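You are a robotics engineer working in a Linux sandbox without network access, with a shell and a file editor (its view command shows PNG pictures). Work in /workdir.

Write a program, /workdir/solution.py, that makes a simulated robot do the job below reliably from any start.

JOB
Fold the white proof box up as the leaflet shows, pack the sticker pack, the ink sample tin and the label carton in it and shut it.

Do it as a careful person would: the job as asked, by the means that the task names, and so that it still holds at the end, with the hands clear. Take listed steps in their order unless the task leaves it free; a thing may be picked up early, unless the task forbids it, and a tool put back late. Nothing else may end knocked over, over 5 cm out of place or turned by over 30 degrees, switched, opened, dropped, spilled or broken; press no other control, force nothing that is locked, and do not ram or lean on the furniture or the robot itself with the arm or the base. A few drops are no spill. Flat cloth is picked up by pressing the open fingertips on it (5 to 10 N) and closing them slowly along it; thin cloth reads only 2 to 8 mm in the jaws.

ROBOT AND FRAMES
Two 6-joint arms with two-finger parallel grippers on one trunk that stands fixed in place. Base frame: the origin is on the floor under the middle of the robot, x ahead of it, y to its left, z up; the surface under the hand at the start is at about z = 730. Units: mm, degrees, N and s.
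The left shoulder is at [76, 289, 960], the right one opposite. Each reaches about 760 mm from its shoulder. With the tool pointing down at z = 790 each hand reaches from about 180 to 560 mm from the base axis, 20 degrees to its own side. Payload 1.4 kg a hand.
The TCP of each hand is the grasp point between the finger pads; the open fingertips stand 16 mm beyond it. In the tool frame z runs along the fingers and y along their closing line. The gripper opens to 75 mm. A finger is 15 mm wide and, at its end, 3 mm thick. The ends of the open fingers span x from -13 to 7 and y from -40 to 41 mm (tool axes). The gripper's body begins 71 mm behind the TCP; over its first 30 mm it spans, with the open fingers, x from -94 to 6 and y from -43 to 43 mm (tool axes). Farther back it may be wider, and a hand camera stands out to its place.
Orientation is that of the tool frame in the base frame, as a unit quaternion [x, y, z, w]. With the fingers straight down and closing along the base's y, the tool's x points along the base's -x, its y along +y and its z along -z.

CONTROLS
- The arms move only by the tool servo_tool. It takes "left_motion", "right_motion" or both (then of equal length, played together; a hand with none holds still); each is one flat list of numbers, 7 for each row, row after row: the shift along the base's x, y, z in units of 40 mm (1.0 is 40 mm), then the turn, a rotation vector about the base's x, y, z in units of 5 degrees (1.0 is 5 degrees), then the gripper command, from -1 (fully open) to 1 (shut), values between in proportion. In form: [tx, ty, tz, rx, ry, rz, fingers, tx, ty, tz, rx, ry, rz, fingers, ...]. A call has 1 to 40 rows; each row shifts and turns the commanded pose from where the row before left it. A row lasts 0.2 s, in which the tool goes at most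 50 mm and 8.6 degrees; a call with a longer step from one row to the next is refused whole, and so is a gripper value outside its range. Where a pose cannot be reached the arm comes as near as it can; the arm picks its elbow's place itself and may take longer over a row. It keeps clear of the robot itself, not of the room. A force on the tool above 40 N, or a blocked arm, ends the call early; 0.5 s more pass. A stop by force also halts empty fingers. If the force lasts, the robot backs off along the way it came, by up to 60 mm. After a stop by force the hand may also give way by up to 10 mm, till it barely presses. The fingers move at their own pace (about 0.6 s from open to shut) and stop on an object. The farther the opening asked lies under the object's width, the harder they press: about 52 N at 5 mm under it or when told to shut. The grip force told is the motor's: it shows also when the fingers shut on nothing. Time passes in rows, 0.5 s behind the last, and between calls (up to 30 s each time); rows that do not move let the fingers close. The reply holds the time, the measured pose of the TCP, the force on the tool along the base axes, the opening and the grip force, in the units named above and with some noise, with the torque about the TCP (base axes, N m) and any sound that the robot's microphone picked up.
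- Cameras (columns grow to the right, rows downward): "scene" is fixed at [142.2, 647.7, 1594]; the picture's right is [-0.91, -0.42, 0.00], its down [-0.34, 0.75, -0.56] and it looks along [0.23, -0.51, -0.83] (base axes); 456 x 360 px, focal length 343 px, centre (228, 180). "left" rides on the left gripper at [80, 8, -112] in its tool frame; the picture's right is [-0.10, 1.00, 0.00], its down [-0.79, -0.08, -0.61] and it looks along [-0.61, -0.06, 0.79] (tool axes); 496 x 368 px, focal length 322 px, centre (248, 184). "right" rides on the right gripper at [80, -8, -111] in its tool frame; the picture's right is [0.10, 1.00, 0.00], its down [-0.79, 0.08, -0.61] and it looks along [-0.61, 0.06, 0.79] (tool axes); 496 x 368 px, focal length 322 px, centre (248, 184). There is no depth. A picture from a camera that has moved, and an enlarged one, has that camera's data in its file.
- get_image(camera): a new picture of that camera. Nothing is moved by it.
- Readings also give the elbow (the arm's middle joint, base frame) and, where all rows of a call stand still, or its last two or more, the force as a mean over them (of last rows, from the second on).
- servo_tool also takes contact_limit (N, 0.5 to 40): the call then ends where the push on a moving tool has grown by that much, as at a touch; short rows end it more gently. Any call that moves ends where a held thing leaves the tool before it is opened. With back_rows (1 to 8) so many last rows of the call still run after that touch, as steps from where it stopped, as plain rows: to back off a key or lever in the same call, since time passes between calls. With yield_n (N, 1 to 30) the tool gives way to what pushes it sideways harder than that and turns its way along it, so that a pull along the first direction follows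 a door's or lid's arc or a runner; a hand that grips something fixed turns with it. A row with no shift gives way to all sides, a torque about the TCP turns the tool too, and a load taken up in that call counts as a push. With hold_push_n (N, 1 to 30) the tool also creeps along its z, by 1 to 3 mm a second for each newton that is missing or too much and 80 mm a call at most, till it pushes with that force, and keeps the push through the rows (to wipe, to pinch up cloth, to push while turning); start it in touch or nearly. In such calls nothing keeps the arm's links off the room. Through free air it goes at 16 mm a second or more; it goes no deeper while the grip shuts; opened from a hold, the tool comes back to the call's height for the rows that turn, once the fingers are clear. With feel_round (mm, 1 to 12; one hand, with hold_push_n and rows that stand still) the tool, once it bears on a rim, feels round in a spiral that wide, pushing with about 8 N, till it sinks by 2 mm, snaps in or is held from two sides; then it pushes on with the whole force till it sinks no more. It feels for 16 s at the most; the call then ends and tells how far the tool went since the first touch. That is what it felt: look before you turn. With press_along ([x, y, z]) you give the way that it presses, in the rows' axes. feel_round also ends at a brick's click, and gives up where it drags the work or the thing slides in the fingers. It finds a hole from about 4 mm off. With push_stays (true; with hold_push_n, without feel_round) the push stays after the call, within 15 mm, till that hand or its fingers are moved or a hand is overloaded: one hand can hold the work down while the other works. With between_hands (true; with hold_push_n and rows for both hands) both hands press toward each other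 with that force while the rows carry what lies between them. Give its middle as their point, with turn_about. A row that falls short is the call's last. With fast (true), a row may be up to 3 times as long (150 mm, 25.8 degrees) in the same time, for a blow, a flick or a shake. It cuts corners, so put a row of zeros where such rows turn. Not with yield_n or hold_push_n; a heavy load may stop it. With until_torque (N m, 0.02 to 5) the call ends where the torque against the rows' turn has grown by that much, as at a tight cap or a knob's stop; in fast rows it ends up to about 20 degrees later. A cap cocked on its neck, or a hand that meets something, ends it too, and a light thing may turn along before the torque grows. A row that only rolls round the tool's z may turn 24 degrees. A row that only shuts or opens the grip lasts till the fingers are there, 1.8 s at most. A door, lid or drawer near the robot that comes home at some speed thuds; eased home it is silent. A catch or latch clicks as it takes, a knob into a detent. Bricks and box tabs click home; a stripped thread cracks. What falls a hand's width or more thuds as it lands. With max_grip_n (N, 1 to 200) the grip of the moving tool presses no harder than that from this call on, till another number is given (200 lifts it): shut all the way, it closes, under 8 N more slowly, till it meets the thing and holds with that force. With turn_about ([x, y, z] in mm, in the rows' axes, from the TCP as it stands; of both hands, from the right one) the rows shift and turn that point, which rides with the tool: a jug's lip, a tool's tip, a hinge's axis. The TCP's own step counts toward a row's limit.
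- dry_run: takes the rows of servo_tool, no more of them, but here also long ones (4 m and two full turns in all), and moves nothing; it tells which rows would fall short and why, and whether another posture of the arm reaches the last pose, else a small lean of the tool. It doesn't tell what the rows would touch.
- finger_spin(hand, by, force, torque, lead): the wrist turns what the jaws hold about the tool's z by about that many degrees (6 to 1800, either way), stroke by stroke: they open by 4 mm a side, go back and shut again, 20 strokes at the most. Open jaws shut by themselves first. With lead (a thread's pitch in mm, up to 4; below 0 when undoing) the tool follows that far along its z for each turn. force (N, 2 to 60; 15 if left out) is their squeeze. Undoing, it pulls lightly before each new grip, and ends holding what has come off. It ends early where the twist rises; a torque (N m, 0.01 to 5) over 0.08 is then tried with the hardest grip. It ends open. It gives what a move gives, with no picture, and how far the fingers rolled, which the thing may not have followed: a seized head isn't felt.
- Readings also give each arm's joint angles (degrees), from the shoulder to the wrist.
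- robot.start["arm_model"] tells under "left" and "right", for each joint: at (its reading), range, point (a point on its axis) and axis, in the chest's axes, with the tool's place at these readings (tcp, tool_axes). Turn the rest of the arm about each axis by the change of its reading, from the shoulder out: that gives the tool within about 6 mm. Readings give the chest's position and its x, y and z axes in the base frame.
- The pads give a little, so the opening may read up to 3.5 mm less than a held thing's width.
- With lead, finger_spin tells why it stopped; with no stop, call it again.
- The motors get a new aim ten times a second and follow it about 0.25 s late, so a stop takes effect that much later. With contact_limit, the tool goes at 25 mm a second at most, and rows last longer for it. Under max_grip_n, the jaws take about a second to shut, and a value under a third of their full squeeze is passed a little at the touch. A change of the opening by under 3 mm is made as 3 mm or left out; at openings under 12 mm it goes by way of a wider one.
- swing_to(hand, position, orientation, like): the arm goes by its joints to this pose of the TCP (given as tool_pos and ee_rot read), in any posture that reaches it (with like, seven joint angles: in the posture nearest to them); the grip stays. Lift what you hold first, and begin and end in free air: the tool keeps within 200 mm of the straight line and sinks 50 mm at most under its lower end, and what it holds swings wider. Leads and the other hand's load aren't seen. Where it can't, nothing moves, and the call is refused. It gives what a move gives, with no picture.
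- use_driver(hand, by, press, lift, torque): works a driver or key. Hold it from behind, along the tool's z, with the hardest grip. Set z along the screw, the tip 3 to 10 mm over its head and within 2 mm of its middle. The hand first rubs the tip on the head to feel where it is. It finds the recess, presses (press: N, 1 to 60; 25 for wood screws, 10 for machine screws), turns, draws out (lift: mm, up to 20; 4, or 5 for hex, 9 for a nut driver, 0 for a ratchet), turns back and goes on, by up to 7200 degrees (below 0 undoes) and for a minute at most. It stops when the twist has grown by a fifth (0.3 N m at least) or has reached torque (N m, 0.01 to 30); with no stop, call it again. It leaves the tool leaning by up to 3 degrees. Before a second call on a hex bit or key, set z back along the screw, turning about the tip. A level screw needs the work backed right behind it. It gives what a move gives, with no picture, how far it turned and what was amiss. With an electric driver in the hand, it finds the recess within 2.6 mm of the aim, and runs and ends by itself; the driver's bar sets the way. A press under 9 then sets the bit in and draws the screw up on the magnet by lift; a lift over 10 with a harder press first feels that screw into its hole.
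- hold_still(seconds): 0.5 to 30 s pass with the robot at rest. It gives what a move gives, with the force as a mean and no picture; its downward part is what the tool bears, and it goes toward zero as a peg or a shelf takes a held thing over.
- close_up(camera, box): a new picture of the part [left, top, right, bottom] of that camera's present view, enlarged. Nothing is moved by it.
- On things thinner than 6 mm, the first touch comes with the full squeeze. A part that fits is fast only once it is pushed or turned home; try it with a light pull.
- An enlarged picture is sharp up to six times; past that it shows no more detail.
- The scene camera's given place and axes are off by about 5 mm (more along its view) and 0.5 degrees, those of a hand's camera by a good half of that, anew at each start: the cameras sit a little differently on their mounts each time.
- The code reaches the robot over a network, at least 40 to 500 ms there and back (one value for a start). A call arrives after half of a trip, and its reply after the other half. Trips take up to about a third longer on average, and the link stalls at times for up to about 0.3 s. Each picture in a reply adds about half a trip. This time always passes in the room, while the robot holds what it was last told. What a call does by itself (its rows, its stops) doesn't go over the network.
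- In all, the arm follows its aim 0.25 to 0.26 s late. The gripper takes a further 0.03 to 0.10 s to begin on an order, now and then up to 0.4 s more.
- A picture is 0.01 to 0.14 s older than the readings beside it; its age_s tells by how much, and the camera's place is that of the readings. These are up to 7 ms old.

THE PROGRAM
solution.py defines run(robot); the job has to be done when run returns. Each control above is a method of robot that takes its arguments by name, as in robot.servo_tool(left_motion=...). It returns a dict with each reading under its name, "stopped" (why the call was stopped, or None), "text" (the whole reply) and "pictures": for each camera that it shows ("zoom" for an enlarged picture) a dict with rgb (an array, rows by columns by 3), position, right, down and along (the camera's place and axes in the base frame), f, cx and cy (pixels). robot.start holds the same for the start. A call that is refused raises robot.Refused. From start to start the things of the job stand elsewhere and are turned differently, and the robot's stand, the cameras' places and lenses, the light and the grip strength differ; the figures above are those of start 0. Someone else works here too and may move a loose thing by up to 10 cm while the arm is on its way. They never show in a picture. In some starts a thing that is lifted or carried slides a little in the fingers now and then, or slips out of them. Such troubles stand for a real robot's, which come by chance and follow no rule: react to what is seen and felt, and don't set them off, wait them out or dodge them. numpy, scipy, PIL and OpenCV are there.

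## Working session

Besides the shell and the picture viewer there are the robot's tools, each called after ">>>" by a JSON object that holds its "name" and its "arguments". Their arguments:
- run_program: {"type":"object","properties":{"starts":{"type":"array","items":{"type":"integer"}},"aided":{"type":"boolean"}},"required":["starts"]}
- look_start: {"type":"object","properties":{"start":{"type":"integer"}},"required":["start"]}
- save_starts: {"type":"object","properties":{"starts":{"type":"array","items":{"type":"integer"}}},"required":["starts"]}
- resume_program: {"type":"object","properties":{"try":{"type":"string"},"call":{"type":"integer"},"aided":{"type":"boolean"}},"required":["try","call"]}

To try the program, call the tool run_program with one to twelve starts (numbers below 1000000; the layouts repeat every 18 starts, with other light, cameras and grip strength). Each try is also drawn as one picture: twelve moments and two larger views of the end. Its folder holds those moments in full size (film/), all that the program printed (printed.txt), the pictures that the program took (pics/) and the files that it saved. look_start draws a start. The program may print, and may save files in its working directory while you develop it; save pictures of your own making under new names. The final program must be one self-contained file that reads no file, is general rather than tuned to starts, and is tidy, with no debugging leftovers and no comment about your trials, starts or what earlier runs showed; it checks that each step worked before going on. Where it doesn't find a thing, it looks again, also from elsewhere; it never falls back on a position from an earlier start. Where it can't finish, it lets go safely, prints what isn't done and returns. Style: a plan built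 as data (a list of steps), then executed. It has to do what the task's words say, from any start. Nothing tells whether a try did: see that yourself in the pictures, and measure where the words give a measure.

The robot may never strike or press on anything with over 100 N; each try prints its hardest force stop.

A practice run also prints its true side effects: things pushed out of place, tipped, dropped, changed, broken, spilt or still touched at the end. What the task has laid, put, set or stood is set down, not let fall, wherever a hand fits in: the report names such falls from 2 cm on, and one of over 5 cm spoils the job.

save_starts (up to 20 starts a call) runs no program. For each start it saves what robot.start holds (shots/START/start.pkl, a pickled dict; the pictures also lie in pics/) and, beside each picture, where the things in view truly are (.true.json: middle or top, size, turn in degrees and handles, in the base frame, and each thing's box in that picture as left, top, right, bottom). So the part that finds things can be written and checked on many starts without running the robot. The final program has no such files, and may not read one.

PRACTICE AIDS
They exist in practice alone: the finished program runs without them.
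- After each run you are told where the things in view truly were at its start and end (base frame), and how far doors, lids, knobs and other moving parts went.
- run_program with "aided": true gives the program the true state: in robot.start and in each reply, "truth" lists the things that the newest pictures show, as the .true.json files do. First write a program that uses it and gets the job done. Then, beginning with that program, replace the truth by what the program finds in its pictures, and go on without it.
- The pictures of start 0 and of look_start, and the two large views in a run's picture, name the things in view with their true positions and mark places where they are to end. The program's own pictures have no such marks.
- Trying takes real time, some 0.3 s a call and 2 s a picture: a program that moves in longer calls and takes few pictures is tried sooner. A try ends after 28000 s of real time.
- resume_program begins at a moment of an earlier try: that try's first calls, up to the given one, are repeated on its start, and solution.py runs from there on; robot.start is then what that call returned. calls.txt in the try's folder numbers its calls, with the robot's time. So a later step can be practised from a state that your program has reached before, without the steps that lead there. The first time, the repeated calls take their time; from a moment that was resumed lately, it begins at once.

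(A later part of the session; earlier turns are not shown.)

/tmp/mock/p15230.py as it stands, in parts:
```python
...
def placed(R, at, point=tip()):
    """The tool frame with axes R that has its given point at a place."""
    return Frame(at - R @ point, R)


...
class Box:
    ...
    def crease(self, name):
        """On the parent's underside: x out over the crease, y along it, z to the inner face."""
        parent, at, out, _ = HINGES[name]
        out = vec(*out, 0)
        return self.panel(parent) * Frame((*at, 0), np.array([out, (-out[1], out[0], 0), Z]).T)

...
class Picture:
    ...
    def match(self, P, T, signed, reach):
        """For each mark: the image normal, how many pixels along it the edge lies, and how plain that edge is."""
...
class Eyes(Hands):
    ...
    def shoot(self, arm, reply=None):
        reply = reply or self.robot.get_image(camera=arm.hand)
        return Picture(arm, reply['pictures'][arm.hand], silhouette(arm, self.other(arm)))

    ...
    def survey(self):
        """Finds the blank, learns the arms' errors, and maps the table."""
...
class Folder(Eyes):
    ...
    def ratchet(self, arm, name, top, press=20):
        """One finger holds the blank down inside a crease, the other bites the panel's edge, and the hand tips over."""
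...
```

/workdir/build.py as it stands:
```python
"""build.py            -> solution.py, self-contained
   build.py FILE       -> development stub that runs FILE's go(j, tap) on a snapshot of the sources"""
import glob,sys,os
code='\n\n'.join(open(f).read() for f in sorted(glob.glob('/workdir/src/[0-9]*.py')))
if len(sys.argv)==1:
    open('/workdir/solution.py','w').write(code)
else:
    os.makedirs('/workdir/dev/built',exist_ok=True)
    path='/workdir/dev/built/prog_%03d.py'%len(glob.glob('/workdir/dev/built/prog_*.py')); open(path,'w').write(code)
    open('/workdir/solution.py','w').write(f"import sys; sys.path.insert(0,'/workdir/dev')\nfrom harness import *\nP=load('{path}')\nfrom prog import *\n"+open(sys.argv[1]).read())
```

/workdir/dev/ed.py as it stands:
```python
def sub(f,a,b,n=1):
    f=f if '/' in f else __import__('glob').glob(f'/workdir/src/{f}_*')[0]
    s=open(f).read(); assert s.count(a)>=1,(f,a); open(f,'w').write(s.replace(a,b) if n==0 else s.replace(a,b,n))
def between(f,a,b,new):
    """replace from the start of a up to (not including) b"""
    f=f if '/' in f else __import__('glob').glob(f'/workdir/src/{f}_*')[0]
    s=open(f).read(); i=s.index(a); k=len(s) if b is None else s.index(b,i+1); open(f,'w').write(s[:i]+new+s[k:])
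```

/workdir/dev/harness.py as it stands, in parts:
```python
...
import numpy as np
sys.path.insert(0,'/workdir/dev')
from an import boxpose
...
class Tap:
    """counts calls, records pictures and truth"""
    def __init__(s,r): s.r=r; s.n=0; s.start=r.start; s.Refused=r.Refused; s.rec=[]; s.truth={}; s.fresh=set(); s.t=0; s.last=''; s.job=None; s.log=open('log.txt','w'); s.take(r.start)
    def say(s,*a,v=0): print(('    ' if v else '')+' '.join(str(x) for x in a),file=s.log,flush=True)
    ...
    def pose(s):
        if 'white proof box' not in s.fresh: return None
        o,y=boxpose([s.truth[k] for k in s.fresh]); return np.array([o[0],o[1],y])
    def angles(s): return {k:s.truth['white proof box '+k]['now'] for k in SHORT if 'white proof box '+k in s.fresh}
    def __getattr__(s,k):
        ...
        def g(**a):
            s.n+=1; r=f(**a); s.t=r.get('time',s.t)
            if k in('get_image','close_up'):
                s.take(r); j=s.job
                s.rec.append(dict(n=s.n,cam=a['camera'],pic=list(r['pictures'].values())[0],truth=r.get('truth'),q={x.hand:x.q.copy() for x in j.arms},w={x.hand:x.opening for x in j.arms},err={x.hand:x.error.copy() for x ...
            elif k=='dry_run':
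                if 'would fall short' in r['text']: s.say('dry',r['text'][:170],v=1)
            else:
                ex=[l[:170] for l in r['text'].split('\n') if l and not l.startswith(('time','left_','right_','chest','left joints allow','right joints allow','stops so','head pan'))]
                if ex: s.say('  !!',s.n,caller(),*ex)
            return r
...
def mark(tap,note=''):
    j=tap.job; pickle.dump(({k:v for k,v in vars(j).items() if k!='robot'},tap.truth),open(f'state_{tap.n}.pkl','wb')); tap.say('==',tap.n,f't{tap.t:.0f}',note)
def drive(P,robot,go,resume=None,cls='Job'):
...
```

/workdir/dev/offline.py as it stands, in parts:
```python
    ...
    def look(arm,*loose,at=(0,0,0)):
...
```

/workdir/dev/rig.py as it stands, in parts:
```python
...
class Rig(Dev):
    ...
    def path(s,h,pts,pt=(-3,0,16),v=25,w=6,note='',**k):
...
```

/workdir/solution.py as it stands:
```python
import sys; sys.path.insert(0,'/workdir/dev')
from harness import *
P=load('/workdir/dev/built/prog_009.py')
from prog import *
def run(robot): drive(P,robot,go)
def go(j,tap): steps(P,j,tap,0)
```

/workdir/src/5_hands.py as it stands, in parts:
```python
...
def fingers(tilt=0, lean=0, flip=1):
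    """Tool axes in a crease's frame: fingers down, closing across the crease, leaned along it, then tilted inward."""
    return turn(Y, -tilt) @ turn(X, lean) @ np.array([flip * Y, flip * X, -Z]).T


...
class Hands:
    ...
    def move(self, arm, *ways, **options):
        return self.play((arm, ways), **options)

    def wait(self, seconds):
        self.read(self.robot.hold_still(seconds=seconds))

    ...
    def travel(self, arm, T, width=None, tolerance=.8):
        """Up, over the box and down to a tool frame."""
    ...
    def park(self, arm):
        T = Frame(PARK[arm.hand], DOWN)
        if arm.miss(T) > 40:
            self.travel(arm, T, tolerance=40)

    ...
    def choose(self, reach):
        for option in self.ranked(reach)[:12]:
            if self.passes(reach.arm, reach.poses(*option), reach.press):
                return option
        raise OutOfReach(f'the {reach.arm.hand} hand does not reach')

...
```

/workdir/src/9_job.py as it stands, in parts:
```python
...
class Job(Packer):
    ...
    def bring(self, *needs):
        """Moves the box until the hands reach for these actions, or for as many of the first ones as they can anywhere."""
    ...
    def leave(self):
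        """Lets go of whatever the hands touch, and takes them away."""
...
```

```bash
cd /workdir; cat > dev/rat.py <<'EOF'
"""one line per first stroke: openings and vertical forces"""
import re,sys
for d in sys.argv[1:]:
    cur=[]; prev={}
    for l in open(f'/workdir/runs/{d}/log.txt'):
        m=re.match(r'\s+\d+ ratchet<\w+ l \[(.*?)\] miss \[(.*?)\] w (\S+) F \[(.*?)\] dq \[(.*?)\]',l)
        if m: cur.append((*[[float(x) for x in m[i].split()] for i in(2,4,5)],float(m[3])))
        m=re.match(r'  (ratchet\S+) p\S+ t\d+ \[(.*?)\].* s0\.\d+(.*)',l)
        if m and cur:
            if cur[0][3]>61: print(d[9:],m[1][7:],'m',[round(x) for x in cur[0][0]],'w',*['%.0f'%c[3] for c in cur[1:-1]][:8],'F',*['%.0f'%c[1][2] for c in cur[:5]],'dq',cur[1][2][2:5],*re.findall(r'(?:LS|RS|IW)=\d+\((\d+)',m[3]))
            cur=[]
EOF
python3 dev/rat.py 080_start0 080_start6 080_start16 080_start13 080_start11 | tr -d ',' | cut -c1-120
```

```text
0 [0152] m [0 -1 -3] w 57 57 57 57 55 38 F 22 23 17 17 15 dq [0.1 -0.6 -1.0]
0 [20152] m [-1 -2 -3] w 55 55 55 55 55 44 34 F 23 23 20 16 16 dq [-0.6 0.4 -0.6]
0 [-20152] m [1 -2 -3] w 54 54 54 54 52 47 47 46 F 24 23 18 16 15 dq [0.2 -0.8 -1.3] 14
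0 [-20152] m [-1 -1 -3] w 54 54 54 54 53 46 46 46 F 24 23 21 17 17 dq [0.2 -0.1 -0.9] 38
0 [20-152] m [-5 1 -2] w 53 52 52 52 52 51 37 F 24 24 20 19 18 dq [0.5 -0.3 -0.9] 4
0 [0-152] m [-3 -1 -2] w 54 54 54 54 53 50 36 F 24 25 20 16 17 dq [0.1 -0.3 -1.0]
0 [40-146] m [-3 -2 -2] w 55 55 55 54 54 54 36 F 26 24 20 18 16 dq [-0.1 -0.2 -1.1]
0 [20-146] m [-4 2 -2] w 54 54 54 53 53 37 F 25 26 20 19 19 dq [0.4 -0.2 -1.0]
0 [40-152] m [-4 0 -2] w 53 53 53 52 52 52 46 46 F 24 24 19 17 16 dq [0.1 -0.2 -1.0] 28
0 [-15-137] m [2 -2 -3] w 52 52 51 51 51 51 51 50 F 24 24 18 17 15 dq [-0.7 -0.1 -0.4] 14
6 [0152] m [-2 -2 -5] w 57 57 57 57 45 34 F 24 25 20 19 16 dq [0.0 -0.1 -0.8]
6 [-20152] m [0 -5 -4] w 54 54 54 53 53 36 F 22 21 17 15 13 dq [-0.0 -0.5 -1.4]
6 [20152] m [-1 -1 -4] w 56 56 55 55 54 44 34 F 24 24 20 17 17 dq [-0.2 0.2 -0.9]
6 [-40152] m [-2 -2 -5] w 56 56 56 56 56 55 41 F 26 24 20 18 17 dq [-0.1 0.0 -1.0]
6 [40152] m [-2 -1 -4] w 56 56 56 56 56 46 35 F 23 22 19 17 15 dq [0.8 -0.4 -0.7]
6 [20-152] m [-3 2 -5] w 57 57 57 57 56 40 F 23 21 18 16 15 dq [-0.5 1.2 0.6]
6 [40-152] m [-3 3 -4] w 56 56 55 55 47 47 47 46 F 22 22 19 17 16 dq [0.4 0.4 0.4] 17
6 [0146] m [-3 -2 -4] w 55 55 54 46 45 45 45 45 F 23 24 18 16 15 dq [0.8 -0.4 -0.6] 37
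6 [-40-146] m [-12 -2 -2] w 45 45 45 45 45 45 45 45 F 20 21 18 17 13 dq [0.3 -0.1 -1.0] 25
6 [-15-137] m [1 0 -3] w 55 54 54 54 54 33 F 23 22 17 17 16 dq [0.2 -0.5 1.1]
6 [0-137] m [-1 0 -4] w 53 53 53 53 53 52 49 32 F 24 25 19 18 17 dq [-0.1 0.1 1.2]
6 [15-137] m [-1 2 -5] w 56 56 56 55 55 39 F 25 23 20 18 17 dq [-0.0 0.2 1.4]
6 [-15-137] m [-1 2 -5] w 55 55 55 55 55 50 33 F 24 25 20 18 17 dq [0.2 -0.1 1.3]
6 [0-137] m [0 2 -5] w 56 56 56 56 56 52 34 F 25 24 19 18 17 dq [0.4 -0.4 1.6]
6 [15-137] m [-2 2 -6] w 56 56 56 56 49 32 F 23 23 17 14 14 dq [0.3 -0.3 1.4]
6 [-15-137] m [0 1 -5] w 55 55 55 54 54 37 F 23 22 18 16 14 dq [-1.4 0.9 1.8]
6 [0-137] m [-1 0 -5] w 54 54 53 53 51 50 50 50 F 23 22 17 15 14 dq [0.4 -0.8 1.6] 6
6 [0-135] m [0 0 -5] w 53 53 53 53 52 45 45 45 F 22 22 18 16 15 dq [0.6 -0.8 1.0] 19
6 [0-127] m [0 0 -6] w 52 50 50 48 48 47 47 47 F 22 22 18 15 17 dq [-0.8 0.3 1.5] 24
16 [0-152] m [0 2 -4] w 55 55 55 55 54 54 36 F 23 23 18 16 16 dq [0.9 -0.9 0.9] 5
16 [20-152] m [0 3 -5] w 53 53 53 53 52 46 46 35 F 23 22 18 16 16 dq [-0.2 -0.2 1.1]
16 [-20-152] m [-2 3 -4] w 55 55 55 55 54 54 43 36 F 25 24 20 18 17 dq [-0.1 0.0 0.7]
16 [0152] m [-2 -4 -4] w 55 55 55 54 54 54 34 F 24 24 19 18 16 dq [-0.0 -0.2 -0.0]
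16 [40-152] m [-2 2 -4] w 54 54 54 54 47 46 46 46 F 24 24 20 18 17 dq [-0.2 -0.0 0.7] 23
16 [40-152] m [1 2 -5] w 48 48 48 48 43 43 43 42 F 22 22 19 18 17 dq [-0.4 0.4 0.9] 36
16 [0-152] m [0 0 0] w 47 47 47 47 47 47 47 46 F 14 26 25 21 19 dq [0.7 -0.3 -1.2] 28
16 [-15-135] m [0 -2 0] w 55 55 54 54 54 50 50 50 F 24 23 22 21 20 dq [0.2 -0.5 0.8] 88 14
16 [0-129] m [1 1 -2] w 55 55 55 54 52 49 44 44 F 23 22 20 19 18 dq [0.2 -0.9 1.4] 21
16 [0-125] m [2 1 -3] w 54 54 53 53 44 43 43 43 F 23 23 20 19 18 dq [0.1 -0.9 1.3] 24
13 [0-152] m [-3 4 -6] w 57 57 57 57 56 56 45 34 F 23 23 19 17 15 dq [-0.1 0.6 0.6] 6
13 [20-152] m [-4 4 -6] w 58 58 57 57 57 36 F 22 22 17 16 15 dq [0.7 -0.1 0.9]
13 [40-152] m [-3 3 -7] w 56 56 56 56 55 42 F 21 23 19 16 14 dq [-0.9 1.1 1.1]
13 [0146] m [-2 -2 -6] w 57 57 57 57 56 46 46 46 F 23 23 18 17 16 dq [-0.2 -0.2 -0.5] 24
13 [0146] m [-2 -2 -6] w 53 52 52 44 43 43 42 42 F 23 22 20 17 15 dq [-0.7 0.4 -0.5] 44
13 [-20140] m [-14 7 -4] w 46 46 46 46 46 46 46 46 F 24 19 19 17 16 dq [-0.1 1.3 1.3] 22
13 [0140] m [-13 7 -4] w 44 44 44 44 44 44 43 43 F 22 22 18 17 15 dq [0.6 0.4 1.3] 38
13 [0-137] m [0 0 -5] w 54 54 54 54 54 40 F 23 22 18 17 15 dq [-0.6 -0.1 0.3]
13 [-15-137] m [0 0 -5] w 53 53 53 53 52 45 44 44 F 21 21 16 16 13 dq [0.3 -0.6 0.1] 6
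13 [0-134] m [-1 1 -7] w 53 53 53 53 52 44 44 44 F 23 22 18 16 15 dq [-0.9 0.5 0.9] 15
13 [0-125] m [-2 1 -6] w 51 51 51 51 51 44 44 44 F 24 23 20 17 17 dq [0.1 -0.2 0.4] 20
11 [0152] m [-4 2 -10] w 58 58 58 58 58 58 36 F 23 23 19 17 16 dq [0.4 -0.6 -0.6] 5
11 [20152] m [-2 2 -9] w 57 57 56 56 56 34 F 21 20 17 16 15 dq [0.5 -0.7 -0.4] 7
11 [-20152] m [-2 1 -9] w 57 57 57 56 49 47 47 47 F 20 21 17 16 15 dq [0.6 -0.8 -0.5] 27
11 [-40-152] m [-6 4 -6] w 52 52 52 52 50 37 F 20 20 17 15 15 dq [0.6 -0.1 -0.5]
11 [-20-146] m [-7 3 -6] w 53 53 53 53 53 35 F 22 23 17 18 16 dq [0.8 -0.4 -0.6]
11 [0-146] m [-6 3 -6] w 53 53 53 53 53 52 38 F 22 21 19 18 18 dq [0.5 -0.2 -0.6]
11 [20-140] m [-6 4 -6] w 53 53 53 53 52 36 F 20 21 20 16 17 dq [0.3 0.4 -0.6]
11 [-20-152] m [-6 2 -6] w 54 54 54 54 54 53 36 F 21 21 18 17 16 dq [-0.4 0.8 -0.6]
11 [20-146] m [-4 3 -6] w 54 54 54 54 54 53 36 F 24 23 19 18 17 dq [0.4 0.0 -0.7]
11 [40-140] m [-7 4 -7] w 54 53 53 53 53 36 F 23 23 19 17 19 dq [0.7 -0.3 -0.7]
11 [0-140] m [-5 0 -5] w 54 54 54 53 53 46 46 46 F 21 22 19 16 16 dq [-0.2 0.2 -0.6] 21
11 [0-140] m [-6 3 -5] w 49 48 44 44 44 44 44 44 F 22 22 19 18 16 dq [0.0 0.5 -0.3] 37
11 [0-137] m [-3 0 -8] w 55 55 55 55 54 50 50 50 F 21 21 18 17 15 dq [-1.4 0.9 -0.2] 88 12
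11 [0-126] m [-2 1 -9] w 54 54 53 52 48 48 44 44 F 22 21 18 14 13 dq [-0.4 0.2 1.0]
```

```bash
cd /workdir; ls runs/080_start6/state_* | head -3; cat > dev/x_rat.py <<'EOF'
def run(robot): drive(P,robot,go,resume=('080_start11',118))
def trial(j,tap,name,along,flip,t0,inner,outer,grip,under,foot=-6):
    a=j.left; C,length=j.box.crease(name),HINGES[name][3]; span=length-foot
    at=lambda w,tilt,z=2,f=foot: C*placed(fingers(tilt,0,flip),vec(f,along,z),tip(-flip,w))
    def way(w,tilt,ask,down,lift=0,f=foot,**k): return Way(at(w,tilt,2,f),ask,[(tip(-flip,w),-down*Z),(tip(flip,w),lift*Z)],**k)
    j.travel(a,at(span+9,t0,16),span+9,tolerance=1.2)
    j.move(a,Way(at(span+9,t0,6),speed=12),way(span+9,t0,span+9,inner,-outer)); F0=a.force[2]
    j.move(a,way(length,t0,length-under,inner,-outer,0,rows=8),max_grip_n=grip); w,sq,F1=a.opening,a.squeeze,a.force[2]
    j.move(a,Way(None,62,push=[(tip(),-8*Z)],rows=3),Way(at(62,t0,4)),Way(at(62,t0,40)),max_grip_n=45)
    p=j.box.pose.copy(); j.look(a)
    tap.say('T',name[:5],along,flip,'t0',t0,'in',inner,'out',outer,'grip',grip,'under',under,'-> w%.1f sq%.0f F%.0f,%.0f'%(w,sq,F0,F1),'moved',j.box.pose-p)
def go(j,tap):
    for name,along,flip in (('right side',0,1),('inner wall',-15,-1)):
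        for t0,inner,outer,grip,under in ((-3,10,8,30,8),(-3,10,8,30,22),(-3,16,8,40,8),(-6,8,12,20,22),(-3,6,6,14,22),(-3,16,8,40,22)):
            trial(j,tap,name,along,flip,t0,inner,outer,grip,under)
EOF
python3 build.py dev/x_rat.py; python3 - <<'EOF'
import sys; sys.path.insert(0,'/workdir/dev')
from ed import *
sub('./dev/harness.py',"'stops so','head pan'))]","'stops so','head pan')) and (l not in s.seen or 'hardest' not in l)]; s.seen|=set(r['text'].split('\\n'))&{l for l in r['text'].split('\\n') if 'hardest' in l}")
sub('./dev/harness.py',"s.fresh=set();","s.fresh=set(); s.seen=set();")
EOF
ls runs/080_start11/state_*
```

```text
runs/080_start6/state_118.pkl
runs/080_start6/state_1275.pkl
runs/080_start6/state_1306.pkl
runs/080_start11/state_118.pkl
runs/080_start11/state_241.pkl
runs/080_start11/state_506.pkl
runs/080_start11/state_576.pkl
runs/080_start11/state_669.pkl
runs/080_start11/state_868.pkl
runs/080_start11/state_964.pkl
runs/080_start11/state_989.pkl
```

>>> {"name": "resume_program", "arguments": {"try": "080_start11", "call": 118, "aided": true}}

```text
start 11: the program ran to its end; ended at 292 s after 64 calls; force stops 2, the hardest at 40 N; side effects: proof box inner is still touched; picture: runs/081_start11/film.png
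truly, at the start (base frame, mm): white proof box middle [343.0, 19.0, 731.0], turned 6.0 degrees; sticker pack middle [423.0, -231.0, 749.0], turned -158.0 degrees; white proof box inside top [343.0, 20.0, 733.0], turned 6.0 degrees; ink sample tin middle [447.0, -316.0, 753.0], turned -161.0 degrees; label carton middle [485.0, -399.0, 752.0], turned -165.0 degrees; white proof box left side middle [227.0, 6.0, 731.0], turned to 0.0 degrees (shut 90.0, open 0.0); white proof box left front ear middle [239.0, -105.0, 731.0], turned to -0.0 degrees (shut 90.0, open 0.0); white proof box front wall middle [354.0, -93.0, 731.0], turned to -0.0 degrees (shut 90.0, open 0.0); proofs board middle [453.0, -320.0, 737.0], turned -161.0 degrees; white proof box wall top middle [357.0, -121.0, 731.0], turned to -0.0 degrees (shut 90.0, open 0.0); white proof box left back ear middle [216.0, 117.0, 731.0], turned to 0.0 degrees (shut 90.0, open 0.0); white proof box back wall middle [331.0, 130.0, 731.0], turned to -0.0 degrees (shut 90.0, open 0.0); white proof box inner wall middle [360.0, -149.0, 731.0], turned to -0.0 degrees (shut 90.0, open 0.0); white proof box right side middle [459.0, 31.0, 731.0], turned to 0.0 degrees (shut 90.0, open 0.0); white proof box right front ear middle [470.0, -81.0, 731.0], turned to -0.0 degrees (shut 90.0, open 0.0); white proof box right back ear middle [447.0, 141.0, 731.0], turned to 0.0 degrees (shut 90.0, open 0.0)
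truly, at the end (base frame, mm): white proof box middle [316.0, 20.0, 732.0], turned 4.0 degrees; sticker pack middle [423.0, -231.0, 749.0], turned -158.0 degrees; white proof box inside top [316.0, 21.0, 733.0], turned 4.0 degrees; ink sample tin middle [447.0, -316.0, 753.0], turned -161.0 degrees; label carton middle [485.0, -399.0, 752.0], turned -165.0 degrees; white proof box inner wall middle [329.0, -148.0, 731.0], turned to 0.0 degrees (shut 90.0, open 0.0); white proof box wall top middle [327.0, -120.0, 731.0], turned to -0.0 degrees (shut 90.0, open 0.0); white proof box front wall middle [325.0, -92.0, 732.0], turned to -0.0 degrees (shut 90.0, open 0.0); white proof box left front ear middle [209.0, -101.0, 732.0], turned to 0.0 degrees (shut 90.0, open 0.0); white proof box right front ear middle [441.0, -84.0, 732.0], turned to 0.6 degrees (shut 90.0, open 0.0); white proof box left side middle [200.0, 11.0, 732.0], turned to 0.0 degrees (shut 90.0, open 0.0); white proof box right side middle [433.0, 29.0, 732.0], turned to 0.1 degrees (shut 90.0, open 0.0); proofs board middle [453.0, -320.0, 737.0], turned -161.0 degrees; white proof box back wall middle [308.0, 131.0, 732.0], turned to -0.0 degrees (shut 90.0, open 0.0); white proof box right back ear middle [424.0, 139.0, 732.0], turned to 0.5 degrees (shut 90.0, open 0.0); white proof box lid middle [300.0, 237.0, 732.0], turned to 0.0 degrees (shut 90.0, open 0.0)
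truly, parts that move: white proof box left side turns from 90 (shut) to 0 (open) degrees: 0 at the start, 0 to 0 on the way, 0 at the end; white proof box left front ear turns from 90 (shut) to 0 (open) degrees: -0 at the start, -0 to -0 on the way, 0 at the end; white proof box front wall turns from 90 (shut) to 0 (open) degrees: -0 at the start, -0 to 0.5 on the way, -0 at the end; white proof box wall top turns from 90 (shut) to 0 (open) degrees: -0 at the start, -0 to -0 on the way, -0 at the end; white proof box left back ear turns from 90 (shut) to 0 (open) degrees: 0 at the start, 0 to 0.1 on the way, 0.1 at the end; white proof box back wall turns from 90 (shut) to 0 (open) degrees: -0 at the start, -0 to 0.1 on the way, -0 at the end; white proof box inner wall turns from 90 (shut) to 0 (open) degrees: -0 at the start, -0 to -0 on the way, 0 at the end; white proof box right side turns from 90 (shut) to 0 (open) degrees: 0 at the start, 0 to 1 on the way, 0.1 at the end
```

```bash
cd /workdir; d=$(ls -d runs/* | tail -1); echo $d; grep "^T\|!!\|Error\|Trouble" $d/log.txt | cut -c1-150
```

```text
runs/081_start11
T right 0 1 t0 -3 in 10 out 8 grip 30 under 8 -> w46.3 sq28 F18,18 moved [-5.3  0.7 -0.2]
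T right 0 1 t0 -3 in 10 out 8 grip 30 under 22 -> w29.5 sq14 F16,16 moved [-11.3  -0.2  -0.6]
  !! 140 go stopped in row 1 (left hand): the force on the tool passed its limit at 40 N (the readings are from after the stop); the commanded pose is
T right 0 1 t0 -3 in 16 out 8 grip 40 under 8 -> w48.5 sq0 F21,1 moved [-2.3 -0.6 -0.1]
T right 0 1 t0 -6 in 8 out 12 grip 20 under 22 -> w39.2 sq18 F20,18 moved [-0.3  0.9 -0.2]
T right 0 1 t0 -3 in 6 out 6 grip 14 under 22 -> w45.9 sq12 F10,11 moved [-5.6 -1.4 -0.3]
  !! 169 go stopped in row 1 (left hand): the force on the tool passed its limit at 40 N (the readings are from after the stop); the commanded pose is
T right 0 1 t0 -3 in 16 out 8 grip 40 under 22 -> w51.4 sq0 F23,2 moved [-3.6  0.2 -0.4]
```

```bash
cd /workdir; tail -12 runs/081_start11/log.txt | cut -c1-200; grep " go\| trial" runs/081_start11/log.txt | sed 's/  */ /g; s/\[ /[/g' | cut -c1-120 | head -14
```

```text
    return self.play((arm, ways), **options)
           ~~~~~~~~~^^^^^^^^^^^^^^^^^^^^^^^^
  File "/workdir/dev/harness.py", line 54, in play2
    r=play(j,*parts,**o); B=j.box.frame().inv()
  File "/workdir/dev/built/prog_010.py", line 838, in play
    rows = {arm: arm.rows(ways) for arm, ways in parts}
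                 ~~~~~~~~^^^^^^
  File "/workdir/dev/built/prog_010.py", line 226, in rows
    raise OutOfReach(f'the {self.hand} hand does not reach')
prog.OutOfReach: the left hand does not reach

end 182 t292
 120 go l [115. 2.1 -7.3] miss [-2.2 2.1 -7.7] w 63.4 F [2. -2. 18.] dq [-0. 0.6 0.7 -0.8 -0.1 0.2]
 121 go l [114.9 0.5 -6.7] miss [-0.9 0.5 -7.4] w 46.3 F [3. -3. 18.] dq [-0.1 0.9 0.1 -0.6 -0.3 -0.2]
 122 go l [114.8 2.3 35.9] miss [-1.6 2.4 -2.5] w 62.3 F [-0. 1. -2.] dq [-0. 0.4 0. 0.4 0.1 -0.2]
 128 go l [113.9 2.4 -7.7] miss [-3.4 2.4 -8.1] w 63.6 F [-1. 1. 16.] dq [0.1 0.8 0.4 -0.3 0. -0.1]
 129 go l [117.2 0.1 -6. ] miss [1.5 0.1 -6.7] w 29.5 F [4. -3. 16.] dq [-0.1 0.8 0. -0.9 -0.1 -0.6]
 130 go l [117.7 2.9 35.4] miss [1.2 3. -2.9] w 62.5 F [-0. 0. -2.] dq [-0.2 0.9 -0.9 0.8 0.4 -0.5]
 139 go l [114.8 1.2 -8.3] miss [-2.4 1.2 -8.7] w 63.4 F [0. -2. 21.] dq [0.2 1.2 -0.2 -0.2 0.3 0. ]
 !! 140 go stopped in row 1 (left hand): the force on the tool passed its limit at 40 N (the readings are from after the
 140 go l [115.6 2.4 -2.5] miss [0. 0. 0.] w 48.5 F [1. -0. 1.] dq [0. 0. 0. 0. 0. 0.]
 141 go l [115.8 0.8 31.7] miss [-0.6 0.8 -6.7] w 61.5 F [-2. 2. -1.] dq [-0.2 0.4 0.7 -1. -0.3 -0.1]
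 149 go l [115.8 0.4 -7. ] miss [-1.3 0.4 -5.7] w 63.0 F [-1. 0. 20.] dq [0.1 0.2 0.9 -1.1 0.1 -0. ]
 150 go l [120.7 -0.6 -7.9] miss [5. -0.6 -7.3] w 39.2 F [4. -3. 18.] dq [0. 0.7 0.2 -1.8 0.9 -0.2]
 151 go l [116.2 2.9 33.5] miss [-0.1 2.9 -3.3] w 62.1 F [-1. -0. -2.] dq [-0.1 0.7 -0.5 0.6 0.2 -0.5]
 160 go l [114.1 -0.2 -5. ] miss [-3.1 -0.2 -5.4] w 63.7 F [-1. 1. 10.] dq [0.2 0.7 -0.1 -0. -0.3 -0.1]
```

```bash
cd /workdir; cat > dev/x_rat.py <<'EOF'
def run(robot): drive(P,robot,go)
V={'A':(1,10,8,28,-3),'B':(0,10,8,28,-3),'C':(1,15,6,34,-3),'D':(0,7,6,16,-3),'E':(1,10,8,28,0)}
def trial(j,tap,name,v,full=False,foot=-6):
    stepped,inner,outer,grip,t0=V[v]; a=j.left
    j.bring(({},Job.ratchet,a,name,140)); j.park(j.right); along,flip,most=j.choose(Job.ratchet.reach(j,a,name,140))
    C,length=j.box.crease(name),HINGES[name][3]; span=length-foot
    at=lambda w,tilt,z=2,f=foot: C*placed(fingers(tilt,0,flip),vec(f,along,z),tip(-flip,w))
    def way(w,tilt,ask,down,lift=0,f=foot,**k): return Way(at(w,tilt,2,f),ask,[(tip(-flip,w),-down*Z),(tip(flip,w),lift*Z)],**k)
    j.travel(a,at(span+9,t0,16),span+9,tolerance=1.2)
    j.move(a,Way(at(span+9,t0,6),speed=12),way(span+9,t0,span+9,inner,-outer))
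    if stepped: ok=j.move(a,*[way(length+d,t0,length+d,inner,-outer,min(0,-d),rows=3) for d in (7,3.5,0,-3.5,-7)],max_grip_n=grip)
    else: ok=j.move(a,way(length,t0,length-8,inner,-outer,0,rows=8),max_grip_n=grip)
    w,sq=a.opening,a.squeeze; ws=[]
    if full and abs(w-length+2.7)<2.2:
        for t in (3,8,14,*np.linspace(22,most,5)):
            j.move(a,way(length-2,t,length-9,14,min(4,t/3-3),0,rows=3),max_grip_n=22); ws.append(round(a.opening))
        j.wait(6); j.move(a,way(68,most,68,12,0,0,rows=3),way(68,6,68,6,0,0,speed=14),Way(at(68,6,4)),Way(at(68,6,60)),max_grip_n=45); j.look(a,name)
        tap.say('S',name[:5],most,ws,'%.0f'%j.box.angle[name]); return True
    j.move(a,Way(None,62,push=[(tip(),-8*Z)],rows=3),Way(at(62,t0,4)),Way(at(62,t0,40)),max_grip_n=45); j.look(a)
    tap.say('T',name[:5],v,'%.1f/%.0f'%(w-length,sq),'' if ok else 'stop')
def go(j,tap):
    j.survey(); j.look(j.left); mark(tap)
    for name in ('inner wall','right side','left side'):
        try:
            for v in 'ABCDEABCDE': trial(j,tap,name,v)
            for v in 'ACAC':
                if trial(j,tap,name,v,True): break
        except Trouble as e: tap.say('X',name,e); j.leave()
EOF
python3 build.py dev/x_rat.py
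```

```text
(no output)
```

>>> {"name": "run_program", "arguments": {"starts": [11,6,13,16], "aided": true}}

```text
start 11: the program ran to its end; ended at 929 s after 558 calls; force stops 0; side effects: none; picture: runs/082_start11/film.png
truly, at the start (base frame, mm): white proof box middle [343.0, 19.0, 731.0], turned 6.0 degrees; sticker pack middle [423.0, -231.0, 749.0], turned -158.0 degrees; white proof box inside top [343.0, 20.0, 733.0], turned 6.0 degrees; ink sample tin middle [447.0, -316.0, 753.0], turned -161.0 degrees; label carton middle [485.0, -399.0, 752.0], turned -165.0 degrees; white proof box left side middle [227.0, 6.0, 731.0], turned to 0.0 degrees (shut 90.0, open 0.0); white proof box left front ear middle [239.0, -105.0, 731.0], turned to -0.0 degrees (shut 90.0, open 0.0); white proof box front wall middle [354.0, -93.0, 731.0], turned to -0.0 degrees (shut 90.0, open 0.0); proofs board middle [453.0, -320.0, 737.0], turned -161.0 degrees; white proof box wall top middle [357.0, -121.0, 731.0], turned to -0.0 degrees (shut 90.0, open 0.0); white proof box left back ear middle [216.0, 117.0, 731.0], turned to 0.0 degrees (shut 90.0, open 0.0); white proof box back wall middle [331.0, 130.0, 731.0], turned to -0.0 degrees (shut 90.0, open 0.0); white proof box inner wall middle [360.0, -149.0, 731.0], turned to -0.0 degrees (shut 90.0, open 0.0); white proof box right side middle [459.0, 31.0, 731.0], turned to 0.0 degrees (shut 90.0, open 0.0); white proof box right front ear middle [470.0, -81.0, 731.0], turned to -0.0 degrees (shut 90.0, open 0.0); white proof box right back ear middle [447.0, 141.0, 731.0], turned to 0.0 degrees (shut 90.0, open 0.0)
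truly, at the end (base frame, mm): white proof box middle [382.0, 103.0, 732.0], turned 7.0 degrees; sticker pack middle [423.0, -231.0, 749.0], turned -158.0 degrees; white proof box inside top [382.0, 104.0, 733.0], turned 7.0 degrees; ink sample tin middle [447.0, -316.0, 753.0], turned -161.0 degrees; label carton middle [485.0, -399.0, 752.0], turned -165.0 degrees; white proof box back wall middle [368.0, 214.0, 732.0], turned to 0.0 degrees (shut 90.0, open 0.0); white proof box right back ear middle [483.0, 228.0, 733.0], turned to 0.2 degrees (shut 90.0, open 0.0); white proof box right side middle [498.0, 118.0, 733.0], turned to 4.3 degrees (shut 90.0, open 0.0); white proof box left back ear middle [252.0, 198.0, 732.0], turned to 0.1 degrees (shut 90.0, open 0.0); white proof box lid middle [354.0, 319.0, 731.0], turned to -0.0 degrees (shut 90.0, open 0.0); white proof box left side middle [267.0, 88.0, 732.0], turned to 0.9 degrees (shut 90.0, open 0.0); white proof box right lid wing middle [459.0, 336.0, 732.0], turned to 0.0 degrees (shut 90.0, open 0.0); white proof box left lid wing middle [248.0, 309.0, 732.0], turned to 0.1 degrees (shut 90.0, open 0.0); white proof box front wall middle [397.0, -8.0, 732.0], turned to 0.0 degrees (shut 90.0, open 0.0); proofs board middle [453.0, -320.0, 737.0], turned -161.0 degrees; white proof box right front ear middle [512.0, 6.0, 734.0], turned to 0.3 degrees (shut 90.0, open 0.0)
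truly, parts that move: white proof box left side turns from 90 (shut) to 0 (open) degrees: 0 at the start, 0 to 16.6 on the way, 0.9 at the end; white proof box left front ear turns from 90 (shut) to 0 (open) degrees: -0 at the start, -0 to 0.1 on the way, 0.1 at the end; white proof box front wall turns from 90 (shut) to 0 (open) degrees: -0 at the start, -0.1 to 0.4 on the way, 0 at the end; white proof box wall top turns from 90 (shut) to 0 (open) degrees: -0 at the start, -0.4 to 10.8 on the way, -0.3 at the end; white proof box left back ear turns from 90 (shut) to 0 (open) degrees: 0 at the start, 0 to 0.1 on the way, 0.1 at the end; white proof box back wall turns from 90 (shut) to 0 (open) degrees: -0 at the start, -0 to 0.1 on the way, 0 at the end; white proof box inner wall turns from 90 (shut) to 0 (open) degrees: -0 at the start, -0 to 46.3 on the way, 22.7 at the end; white proof box right side turns from 90 (shut) to 0 (open) degrees: 0 at the start, 0 to 17.4 on the way, 4.3 at the end

start 6: the program ran to its end; ended at 634 s after 404 calls; force stops 1, the hardest at 40 N; side effects: none; picture: runs/082_start6/film.png
truly, at the start (base frame, mm): white proof box middle [366.0, 137.0, 731.0], turned 0.0 degrees; sticker pack middle [417.0, -124.0, 749.0], turned -167.0 degrees; white proof box inside top [366.0, 138.0, 733.0], turned 0.0 degrees; ink sample tin middle [428.0, -211.0, 753.0], turned -170.0 degrees; label carton middle [453.0, -298.0, 752.0], turned -174.0 degrees; white proof box left front ear middle [250.0, 24.0, 731.0], turned to -0.0 degrees (shut 90.0, open 0.0); white proof box left side middle [250.0, 137.0, 731.0], turned to 0.0 degrees (shut 90.0, open 0.0); white proof box front wall middle [366.0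, 25.0, 731.0], turned to -0.0 degrees (shut 90.0, open 0.0); white proof box wall top middle [366.0, -3.0, 731.0], turned to -0.0 degrees (shut 90.0, open 0.0); white proof box inner wall middle [366.0, -31.0, 731.0], turned to -0.0 degrees (shut 90.0, open 0.0); white proof box left back ear middle [250.0, 248.0, 731.0], turned to 0.0 degrees (shut 90.0, open 0.0); white proof box back wall middle [367.0, 249.0, 731.0], turned to -0.0 degrees (shut 90.0, open 0.0); white proof box right front ear middle [483.0, 24.0, 731.0], turned to -0.0 degrees (shut 90.0, open 0.0); white proof box right side middle [483.0, 137.0, 731.0], turned to 0.0 degrees (shut 90.0, open 0.0); white proof box right back ear middle [483.0, 248.0, 731.0], turned to 0.0 degrees (shut 90.0, open 0.0); white proof box left lid wing middle [260.0, 358.0, 731.0], turned to 0.0 degrees (shut 90.0, open 0.0)
truly, at the end (base frame, mm): white proof box middle [339.0, 150.0, 732.0], turned -1.0 degrees; sticker pack middle [417.0, -124.0, 749.0], turned -167.0 degrees; white proof box inside top [339.0, 152.0, 733.0], turned -1.0 degrees; ink sample tin middle [428.0, -211.0, 753.0], turned -170.0 degrees; label carton middle [453.0, -298.0, 752.0], turned -174.0 degrees; white proof box lid flap middle [346.0, 470.0, 732.0], turned to 0.0 degrees (shut 90.0, open 0.0); white proof box left lid wing middle [237.0, 374.0, 732.0], turned to 0.0 degrees (shut 90.0, open 0.0); white proof box lid middle [343.0, 368.0, 731.0], turned to 0.0 degrees (shut 90.0, open 0.0); proofs board middle [434.0, -215.0, 737.0], turned -170.0 degrees; white proof box back wall middle [341.0, 262.0, 732.0], turned to -0.0 degrees (shut 90.0, open 0.0); white proof box left back ear middle [225.0, 264.0, 732.0], turned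 to 0.0 degrees (shut 90.0, open 0.0); white proof box inner wall middle [335.0, -15.0, 742.0], turned to 25.7 degrees (shut 90.0, open 0.0); white proof box left side middle [222.0, 153.0, 732.0], turned to 0.0 degrees (shut 90.0, open 0.0); white proof box wall top middle [335.0, 10.0, 732.0], turned to -0.3 degrees (shut 90.0, open 0.0); white proof box right side middle [455.0, 148.0, 732.0], turned to 0.0 degrees (shut 90.0, open 0.0); white proof box front wall middle [336.0, 38.0, 732.0], turned to 0.1 degrees (shut 90.0, open 0.0)
truly, parts that move: white proof box left front ear turns from 90 (shut) to 0 (open) degrees: -0 at the start, -0 to 0.2 on the way, 0.1 at the end; white proof box left side turns from 90 (shut) to 0 (open) degrees: 0 at the start, 0 to 0 on the way, 0 at the end; white proof box front wall turns from 90 (shut) to 0 (open) degrees: -0 at the start, -0.2 to 0.2 on the way, 0.1 at the end; white proof box wall top turns from 90 (shut) to 0 (open) degrees: -0 at the start, -0.5 to 8.4 on the way, -0.3 at the end; white proof box inner wall turns from 90 (shut) to 0 (open) degrees: -0 at the start, -0 to 51.2 on the way, 25.7 at the end; white proof box left back ear turns from 90 (shut) to 0 (open) degrees: 0 at the start, 0 to 0 on the way, 0 at the end; white proof box back wall turns from 90 (shut) to 0 (open) degrees: -0 at the start, -0 to 0.1 on the way, -0 at the end; white proof box right front ear turns from 90 (shut) to 0 (open) degrees: -0 at the start, -0 to 0.1 on the way, 0.1 at the end

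start 13: the program ran to its end; ended at 945 s after 578 calls; force stops 1, the hardest at 40 N; side effects: none; picture: runs/082_start13/film.png
truly, at the start (base frame, mm): white proof box middle [362.0, 59.0, 731.0], turned -11.0 degrees; sticker pack middle [306.0, -268.0, 749.0], turned -82.0 degrees; white proof box inside top [362.0, 61.0, 733.0], turned -11.0 degrees; ink sample tin middle [394.0, -265.0, 753.0], turned -85.0 degrees; label carton middle [483.0, -249.0, 752.0], turned -89.0 degrees; white proof box left side middle [247.0, 81.0, 731.0], turned to 0.0 degrees (shut 90.0, open 0.0); proofs board middle [398.0, -260.0, 737.0], turned -85.0 degrees; white proof box left front ear middle [226.0, -29.0, 731.0], turned to -0.0 degrees (shut 90.0, open 0.0); white proof box front wall middle [340.0, -51.0, 731.0], turned to -0.0 degrees (shut 90.0, open 0.0); white proof box inner wall middle [330.0, -106.0, 731.0], turned to -0.0 degrees (shut 90.0, open 0.0); white proof box wall top middle [335.0, -79.0, 731.0], turned to -0.0 degrees (shut 90.0, open 0.0); white proof box left back ear middle [269.0, 190.0, 731.0], turned to 0.0 degrees (shut 90.0, open 0.0); white proof box back wall middle [383.0, 169.0, 731.0], turned to -0.0 degrees (shut 90.0, open 0.0); white proof box right side middle [476.0, 37.0, 731.0], turned to 0.0 degrees (shut 90.0, open 0.0); white proof box right front ear middle [455.0, -74.0, 731.0], turned to -0.0 degrees (shut 90.0, open 0.0); white proof box right back ear middle [497.0, 146.0, 731.0], turned to 0.0 degrees (shut 90.0, open 0.0)
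truly, at the end (base frame, mm): white proof box middle [384.0, 121.0, 732.0], turned -4.0 degrees; sticker pack middle [306.0, -268.0, 749.0], turned -82.0 degrees; white proof box inside top [384.0, 123.0, 733.0], turned -4.0 degrees; ink sample tin middle [394.0, -265.0, 753.0], turned -85.0 degrees; label carton middle [483.0, -249.0, 752.0], turned -89.0 degrees; white proof box back wall middle [392.0, 232.0, 732.0], turned to 0.0 degrees (shut 90.0, open 0.0); white proof box left back ear middle [276.0, 240.0, 733.0], turned to 0.1 degrees (shut 90.0, open 0.0); white proof box right back ear middle [508.0, 224.0, 735.0], turned to 0.7 degrees (shut 90.0, open 0.0); white proof box left side middle [268.0, 129.0, 733.0], turned to 4.4 degrees (shut 90.0, open 0.0); white proof box right side middle [501.0, 113.0, 734.0], turned to 6.7 degrees (shut 90.0, open 0.0); white proof box lid middle [399.0, 339.0, 731.0], turned to -0.0 degrees (shut 90.0, open 0.0); proofs board middle [398.0, -260.0, 737.0], turned -85.0 degrees; white proof box left lid wing middle [293.0, 349.0, 732.0], turned to 0.1 degrees (shut 90.0, open 0.0); white proof box right lid wing middle [505.0, 335.0, 732.0], turned to 0.0 degrees (shut 90.0, open 0.0); white proof box front wall middle [377.0, 9.0, 732.0], turned to 0.0 degrees (shut 90.0, open 0.0); white proof box wall top middle [375.0, -19.0, 732.0], turned to -0.2 degrees (shut 90.0, open 0.0)
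truly, parts that move: white proof box left side turns from 90 (shut) to 0 (open) degrees: 0 at the start, 0 to 16.8 on the way, 4.4 at the end; white proof box left front ear turns from 90 (shut) to 0 (open) degrees: -0 at the start, -0 to 0.1 on the way, 0.1 at the end; white proof box front wall turns from 90 (shut) to 0 (open) degrees: -0 at the start, -0.2 to 0.5 on the way, 0 at the end; white proof box inner wall turns from 90 (shut) to 0 (open) degrees: -0 at the start, -0 to 48.5 on the way, 24.2 at the end; white proof box wall top turns from 90 (shut) to 0 (open) degrees: -0 at the start, -0.5 to 9.5 on the way, -0.2 at the end; white proof box left back ear turns from 90 (shut) to 0 (open) degrees: 0 at the start, 0 to 0.1 on the way, 0.1 at the end; white proof box back wall turns from 90 (shut) to 0 (open) degrees: -0 at the start, -0 to 0.1 on the way, 0 at the end; white proof box right side turns from 90 (shut) to 0 (open) degrees: 0 at the start, 0 to 25.7 on the way, 6.7 at the end

start 16: the program ran to its end; ended at 896 s after 570 calls; force stops 1, the hardest at 40 N; side effects: none; picture: runs/082_start16/film.png
truly, at the start (base frame, mm): white proof box middle [454.0, 100.0, 731.0], turned -12.0 degrees; sticker pack middle [530.0, -173.0, 749.0], turned -135.0 degrees; white proof box inside top [454.0, 102.0, 733.0], turned -12.0 degrees; ink sample tin middle [585.0, -242.0, 753.0], turned -138.0 degrees; label carton middle [651.0, -303.0, 752.0], turned -142.0 degrees; white proof box left side middle [339.0, 123.0, 731.0], turned to 0.0 degrees (shut 90.0, open 0.0); white proof box left front ear middle [317.0, 13.0, 731.0], turned to -0.0 degrees (shut 90.0, open 0.0); white proof box left back ear middle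 [362.0, 232.0, 731.0], turned to 0.0 degrees (shut 90.0, open 0.0); white proof box inner wall middle [420.0, -65.0, 731.0], turned to -0.0 degrees (shut 90.0, open 0.0); white proof box front wall middle [431.0, -9.0, 731.0], turned to -0.0 degrees (shut 90.0, open 0.0); white proof box wall top middle [425.0, -37.0, 731.0], turned to -0.0 degrees (shut 90.0, open 0.0); white proof box back wall middle [476.0, 210.0, 731.0], turned to -0.0 degrees (shut 90.0, open 0.0); white proof box left lid wing middle [394.0, 338.0, 731.0], turned to 0.0 degrees (shut 90.0, open 0.0); white proof box right side middle [568.0, 77.0, 731.0], turned to 0.0 degrees (shut 90.0, open 0.0); proofs board middle [592.0, -242.0, 737.0], turned -138.0 degrees; white proof box right front ear middle [545.0, -34.0, 731.0], turned to -0.0 degrees (shut 90.0, open 0.0)
truly, at the end (base frame, mm): white proof box middle [420.0, 158.0, 732.0], turned -11.0 degrees; sticker pack middle [530.0, -173.0, 749.0], turned -135.0 degrees; white proof box inside top [420.0, 160.0, 733.0], turned -11.0 degrees; ink sample tin middle [585.0, -242.0, 753.0], turned -138.0 degrees; label carton middle [651.0, -303.0, 752.0], turned -142.0 degrees; white proof box back wall middle [441.0, 268.0, 731.0], turned to -0.0 degrees (shut 90.0, open 0.0); white proof box left back ear middle [327.0, 289.0, 732.0], turned to 0.2 degrees (shut 90.0, open 0.0); white proof box left side middle [306.0, 180.0, 731.0], turned to -0.0 degrees (shut 90.0, open 0.0); white proof box right back ear middle [555.0, 245.0, 734.0], turned to 0.1 degrees (shut 90.0, open 0.0); white proof box right side middle [535.0, 136.0, 734.0], turned to 5.9 degrees (shut 90.0, open 0.0); white proof box lid middle [461.0, 373.0, 731.0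], turned to 0.0 degrees (shut 90.0, open 0.0); white proof box front wall middle [399.0, 48.0, 732.0], turned to 0.0 degrees (shut 90.0, open 0.0); white proof box left lid wing middle [357.0, 396.0, 732.0], turned to 0.0 degrees (shut 90.0, open 0.0); white proof box wall top middle [394.0, 21.0, 732.0], turned to -0.2 degrees (shut 90.0, open 0.0); white proof box right front ear middle [513.0, 26.0, 734.0], turned to 0.1 degrees (shut 90.0, open 0.0); white proof box inner wall middle [389.0, -5.0, 742.0], turned to 25.8 degrees (shut 90.0, open 0.0)
truly, parts that move: white proof box left side turns from 90 (shut) to 0 (open) degrees: 0 at the start, 0 to 0.5 on the way, -0 at the end; white proof box left front ear turns from 90 (shut) to 0 (open) degrees: -0 at the start, -0 to 0.2 on the way, 0.2 at the end; white proof box left back ear turns from 90 (shut) to 0 (open) degrees: 0 at the start, 0 to 0.2 on the way, 0.2 at the end; white proof box inner wall turns from 90 (shut) to 0 (open) degrees: -0 at the start, -0 to 51.2 on the way, 25.8 at the end; white proof box front wall turns from 90 (shut) to 0 (open) degrees: -0 at the start, -0.1 to 0.2 on the way, 0 at the end; white proof box wall top turns from 90 (shut) to 0 (open) degrees: -0 at the start, -0.5 to 8.3 on the way, -0.2 at the end; white proof box back wall turns from 90 (shut) to 0 (open) degrees: -0 at the start, -0 to 0.1 on the way, -0 at the end; white proof box left lid wing turns from 90 (shut) to 0 (open) degrees: 0 at the start, 0 to 0 on the way, 0 at the end
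```

```bash
cd /workdir; for s in 11 6 13 16; do echo "== $s"; grep "^T \|^S \|^X \|Error" runs/082_start$s/log.txt | awk '$1=="T"{if($2!=p)printf "\n%s: ",$2; p=$2; printf "%s%s%s  ",$3,$4,$5; next}{printf "\n%s",$0}'; echo; done
```

```text
== 11

inner: A-3.3/20  B-4.3/18  C-4.2/16  D-8.4/0  E-4.2/15  A-4.8/11  B-5.1/12  C-3.5/19  D5.1/14  E-6.5/0  
S inner 52 [40, 40, 40, 39, 39, 39, 39, 39] 25
right: A-3.2/20  B-4.1/19  C-5.8/5  D-2.2/15  E-5.1/10  A-2.2/24  B-6.1/10  C-4.8/11  D-5.5/13  E-6.7/2  
S right 40 [46, 46, 46, 41, 41, 41, 41, 41] 4
left: A-2.1/25  B-5.9/12  C-4.5/10  D-2.3/14  E-2.3/24  A-2.1/25  B-5.8/9  C-4.6/10  D-5.9/9  E-6.7/2  
S left  52 [46, 46, 46, 40, 40, 40, 40, 39] 1
== 6

inner: A-3.7/11  B-4.5/17  C5.3/34  D4.5/10  E-4.0/15  A-1.6/27  B-5.4/15  C-4.2/15  D5.3/16  E-6.3/1  
S inner 52 [42, 42, 42, 41, 40, 40, 40, 40] 27
right: A-4.2/16  B-6.3/11  C-1.9/26  D-2.8/16  E-7.4/0  A-4.5/11  B-6.6/5  C-1.9/28  D8.5/10  E-5.7/6  
S right 52 [39, 39, 39, 39, 38, 38, 38, 38] -1
X left side there is no place on the table where the hands reach the box
== 13

inner: A-2.8/20  B-6.3/12  C-7.6/13  D-1.5/13  E-3.8/15  A-1.5/30  B-5.4/10  C-6.6/1  D-1.5/16  E-3.1/15  
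S inner 52 [42, 40, 40, 40, 40, 40, 40, 40] 25
right: A-2.2/26  B-3.8/0stop  C-1.9/26  D-2.2/14  E-6.4/4  A-6.0/8  B-6.7/9  C-5.1/10  D-1.9/14  E-6.7/0  
S right 46 [46, 46, 46, 46, 39, 39, 39, 39] 6
left: A-5.1/8  B-6.4/7  C-7.0/3  D-6.0/12  E-6.7/3  A-6.0/3  B-7.0/7  C-4.8/12  D-5.1/13  E-6.7/2  A-6.7/0  
S left  52 [45, 45, 45, 40, 40, 40, 40, 40] 4
== 16

inner: A-3.5/16  B-4.9/17  C-6.2/5  D4.6/15  E-3.3/22  A-3.3/13  B5.3/25  C-2.4/22  D3.9/11  E5.3/27  
S inner 52 [42, 41, 41, 41, 41, 41, 40, 40] 26
right: A-4.2/14  B-2.0/26  C-5.5/10  D-2.0/15  E-6.1/7  A-3.9/16  B-5.5/12  C-4.6/12  D1.8/13  E-6.6/0  
S right 52 [43, 43, 43, 40, 40, 40, 40, 40] 5
left: A-4.6/16  B-4.6/20  C-5.0/12  D-3.7/10  E-6.1/2  A-3.7/17  B-2.4/28  C-3.7/20  D-2.2/16  E-6.8/2  
S left  40 [40, 40, 40, 40, 40, 40, 40, 40] 1
```

```bash
cd /workdir; cat > dev/x_rat.py <<'EOF'
def run(robot): drive(P,robot,go)
V={'P':(26,10,-8),'Q':(26,13,-8),'R':(20,8,-8),'S':(26,13,-3),'T':(24,6,-8)}
def trial(j,tap,name,v):
    press,grip,foot=V[v]; a=j.left
    j.bring(({},Job.ratchet,a,name,140)); j.park(j.right); along,flip,most=j.choose(Job.ratchet.reach(j,a,name,140))
    C,length=j.box.crease(name),HINGES[name][3]; span=length-foot
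    at=lambda w,tilt,z=2: C*placed(fingers(tilt,0,flip),vec(foot,along,z),tip(-flip,w))
    def way(w,tilt,ask,down,lift=0,pull=0,**k): return Way(at(w,tilt),ask,[(tip(-flip,w),-down*Z),(tip(flip,w),lift*Z-pull*C.R[:,0])],**k)
    j.travel(a,at(span+9,-3,20),span+9,tolerance=1.2)
    j.move(a,Way(at(span+9,-3,4),speed=12),way(span+9,-3,span+9,press-7,-6))
    j.move(a,way(span,-3,span-22,press-7,-6,2,rows=9),max_grip_n=grip); ws=[a.opening-length]; sq=a.squeeze; ok=True
    for seq in (((0,-2,2),(3,1,2),(6,2,2)),((10,3,2),(14,3,2)),((18,3,2),(22,3,2))):
        ok&=j.move(a,*[way(span,t,span-22,press,lift,pull,rows=3) for t,lift,pull in seq],max_grip_n=grip); ws.append(a.opening-length)
    F=a.force[2]; j.shoot(a); top=tap.angles().get(name,-99)
    j.move(a,way(span,0,span-22,press-6,-3,rows=5),max_grip_n=grip)
    j.move(a,Way(None,68,push=[(tip(),-8*Z)],rows=3),Way(at(68,0,4)),Way(at(68,0,40)),max_grip_n=45); j.look(a)
    tap.say('T',name[:5],v+':%.0f,%.0f,%.0f,%.0f/%.0f/%.0f=%.0f'%(*ws,sq,F,top)+('' if ok else '!'))
def go(j,tap):
    j.survey(); j.look(j.left); mark(tap)
    for name,vs in (('inner wall','PRTQS'),('right side','TRPQSTRPQS'),('left side','PRTQSPRTQS')):
        try:
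            for v in vs: trial(j,tap,name,v)
        except Trouble as e: tap.say('X',name,e); j.leave()
EOF
python3 build.py dev/x_rat.py
```

```text
(no output)
```

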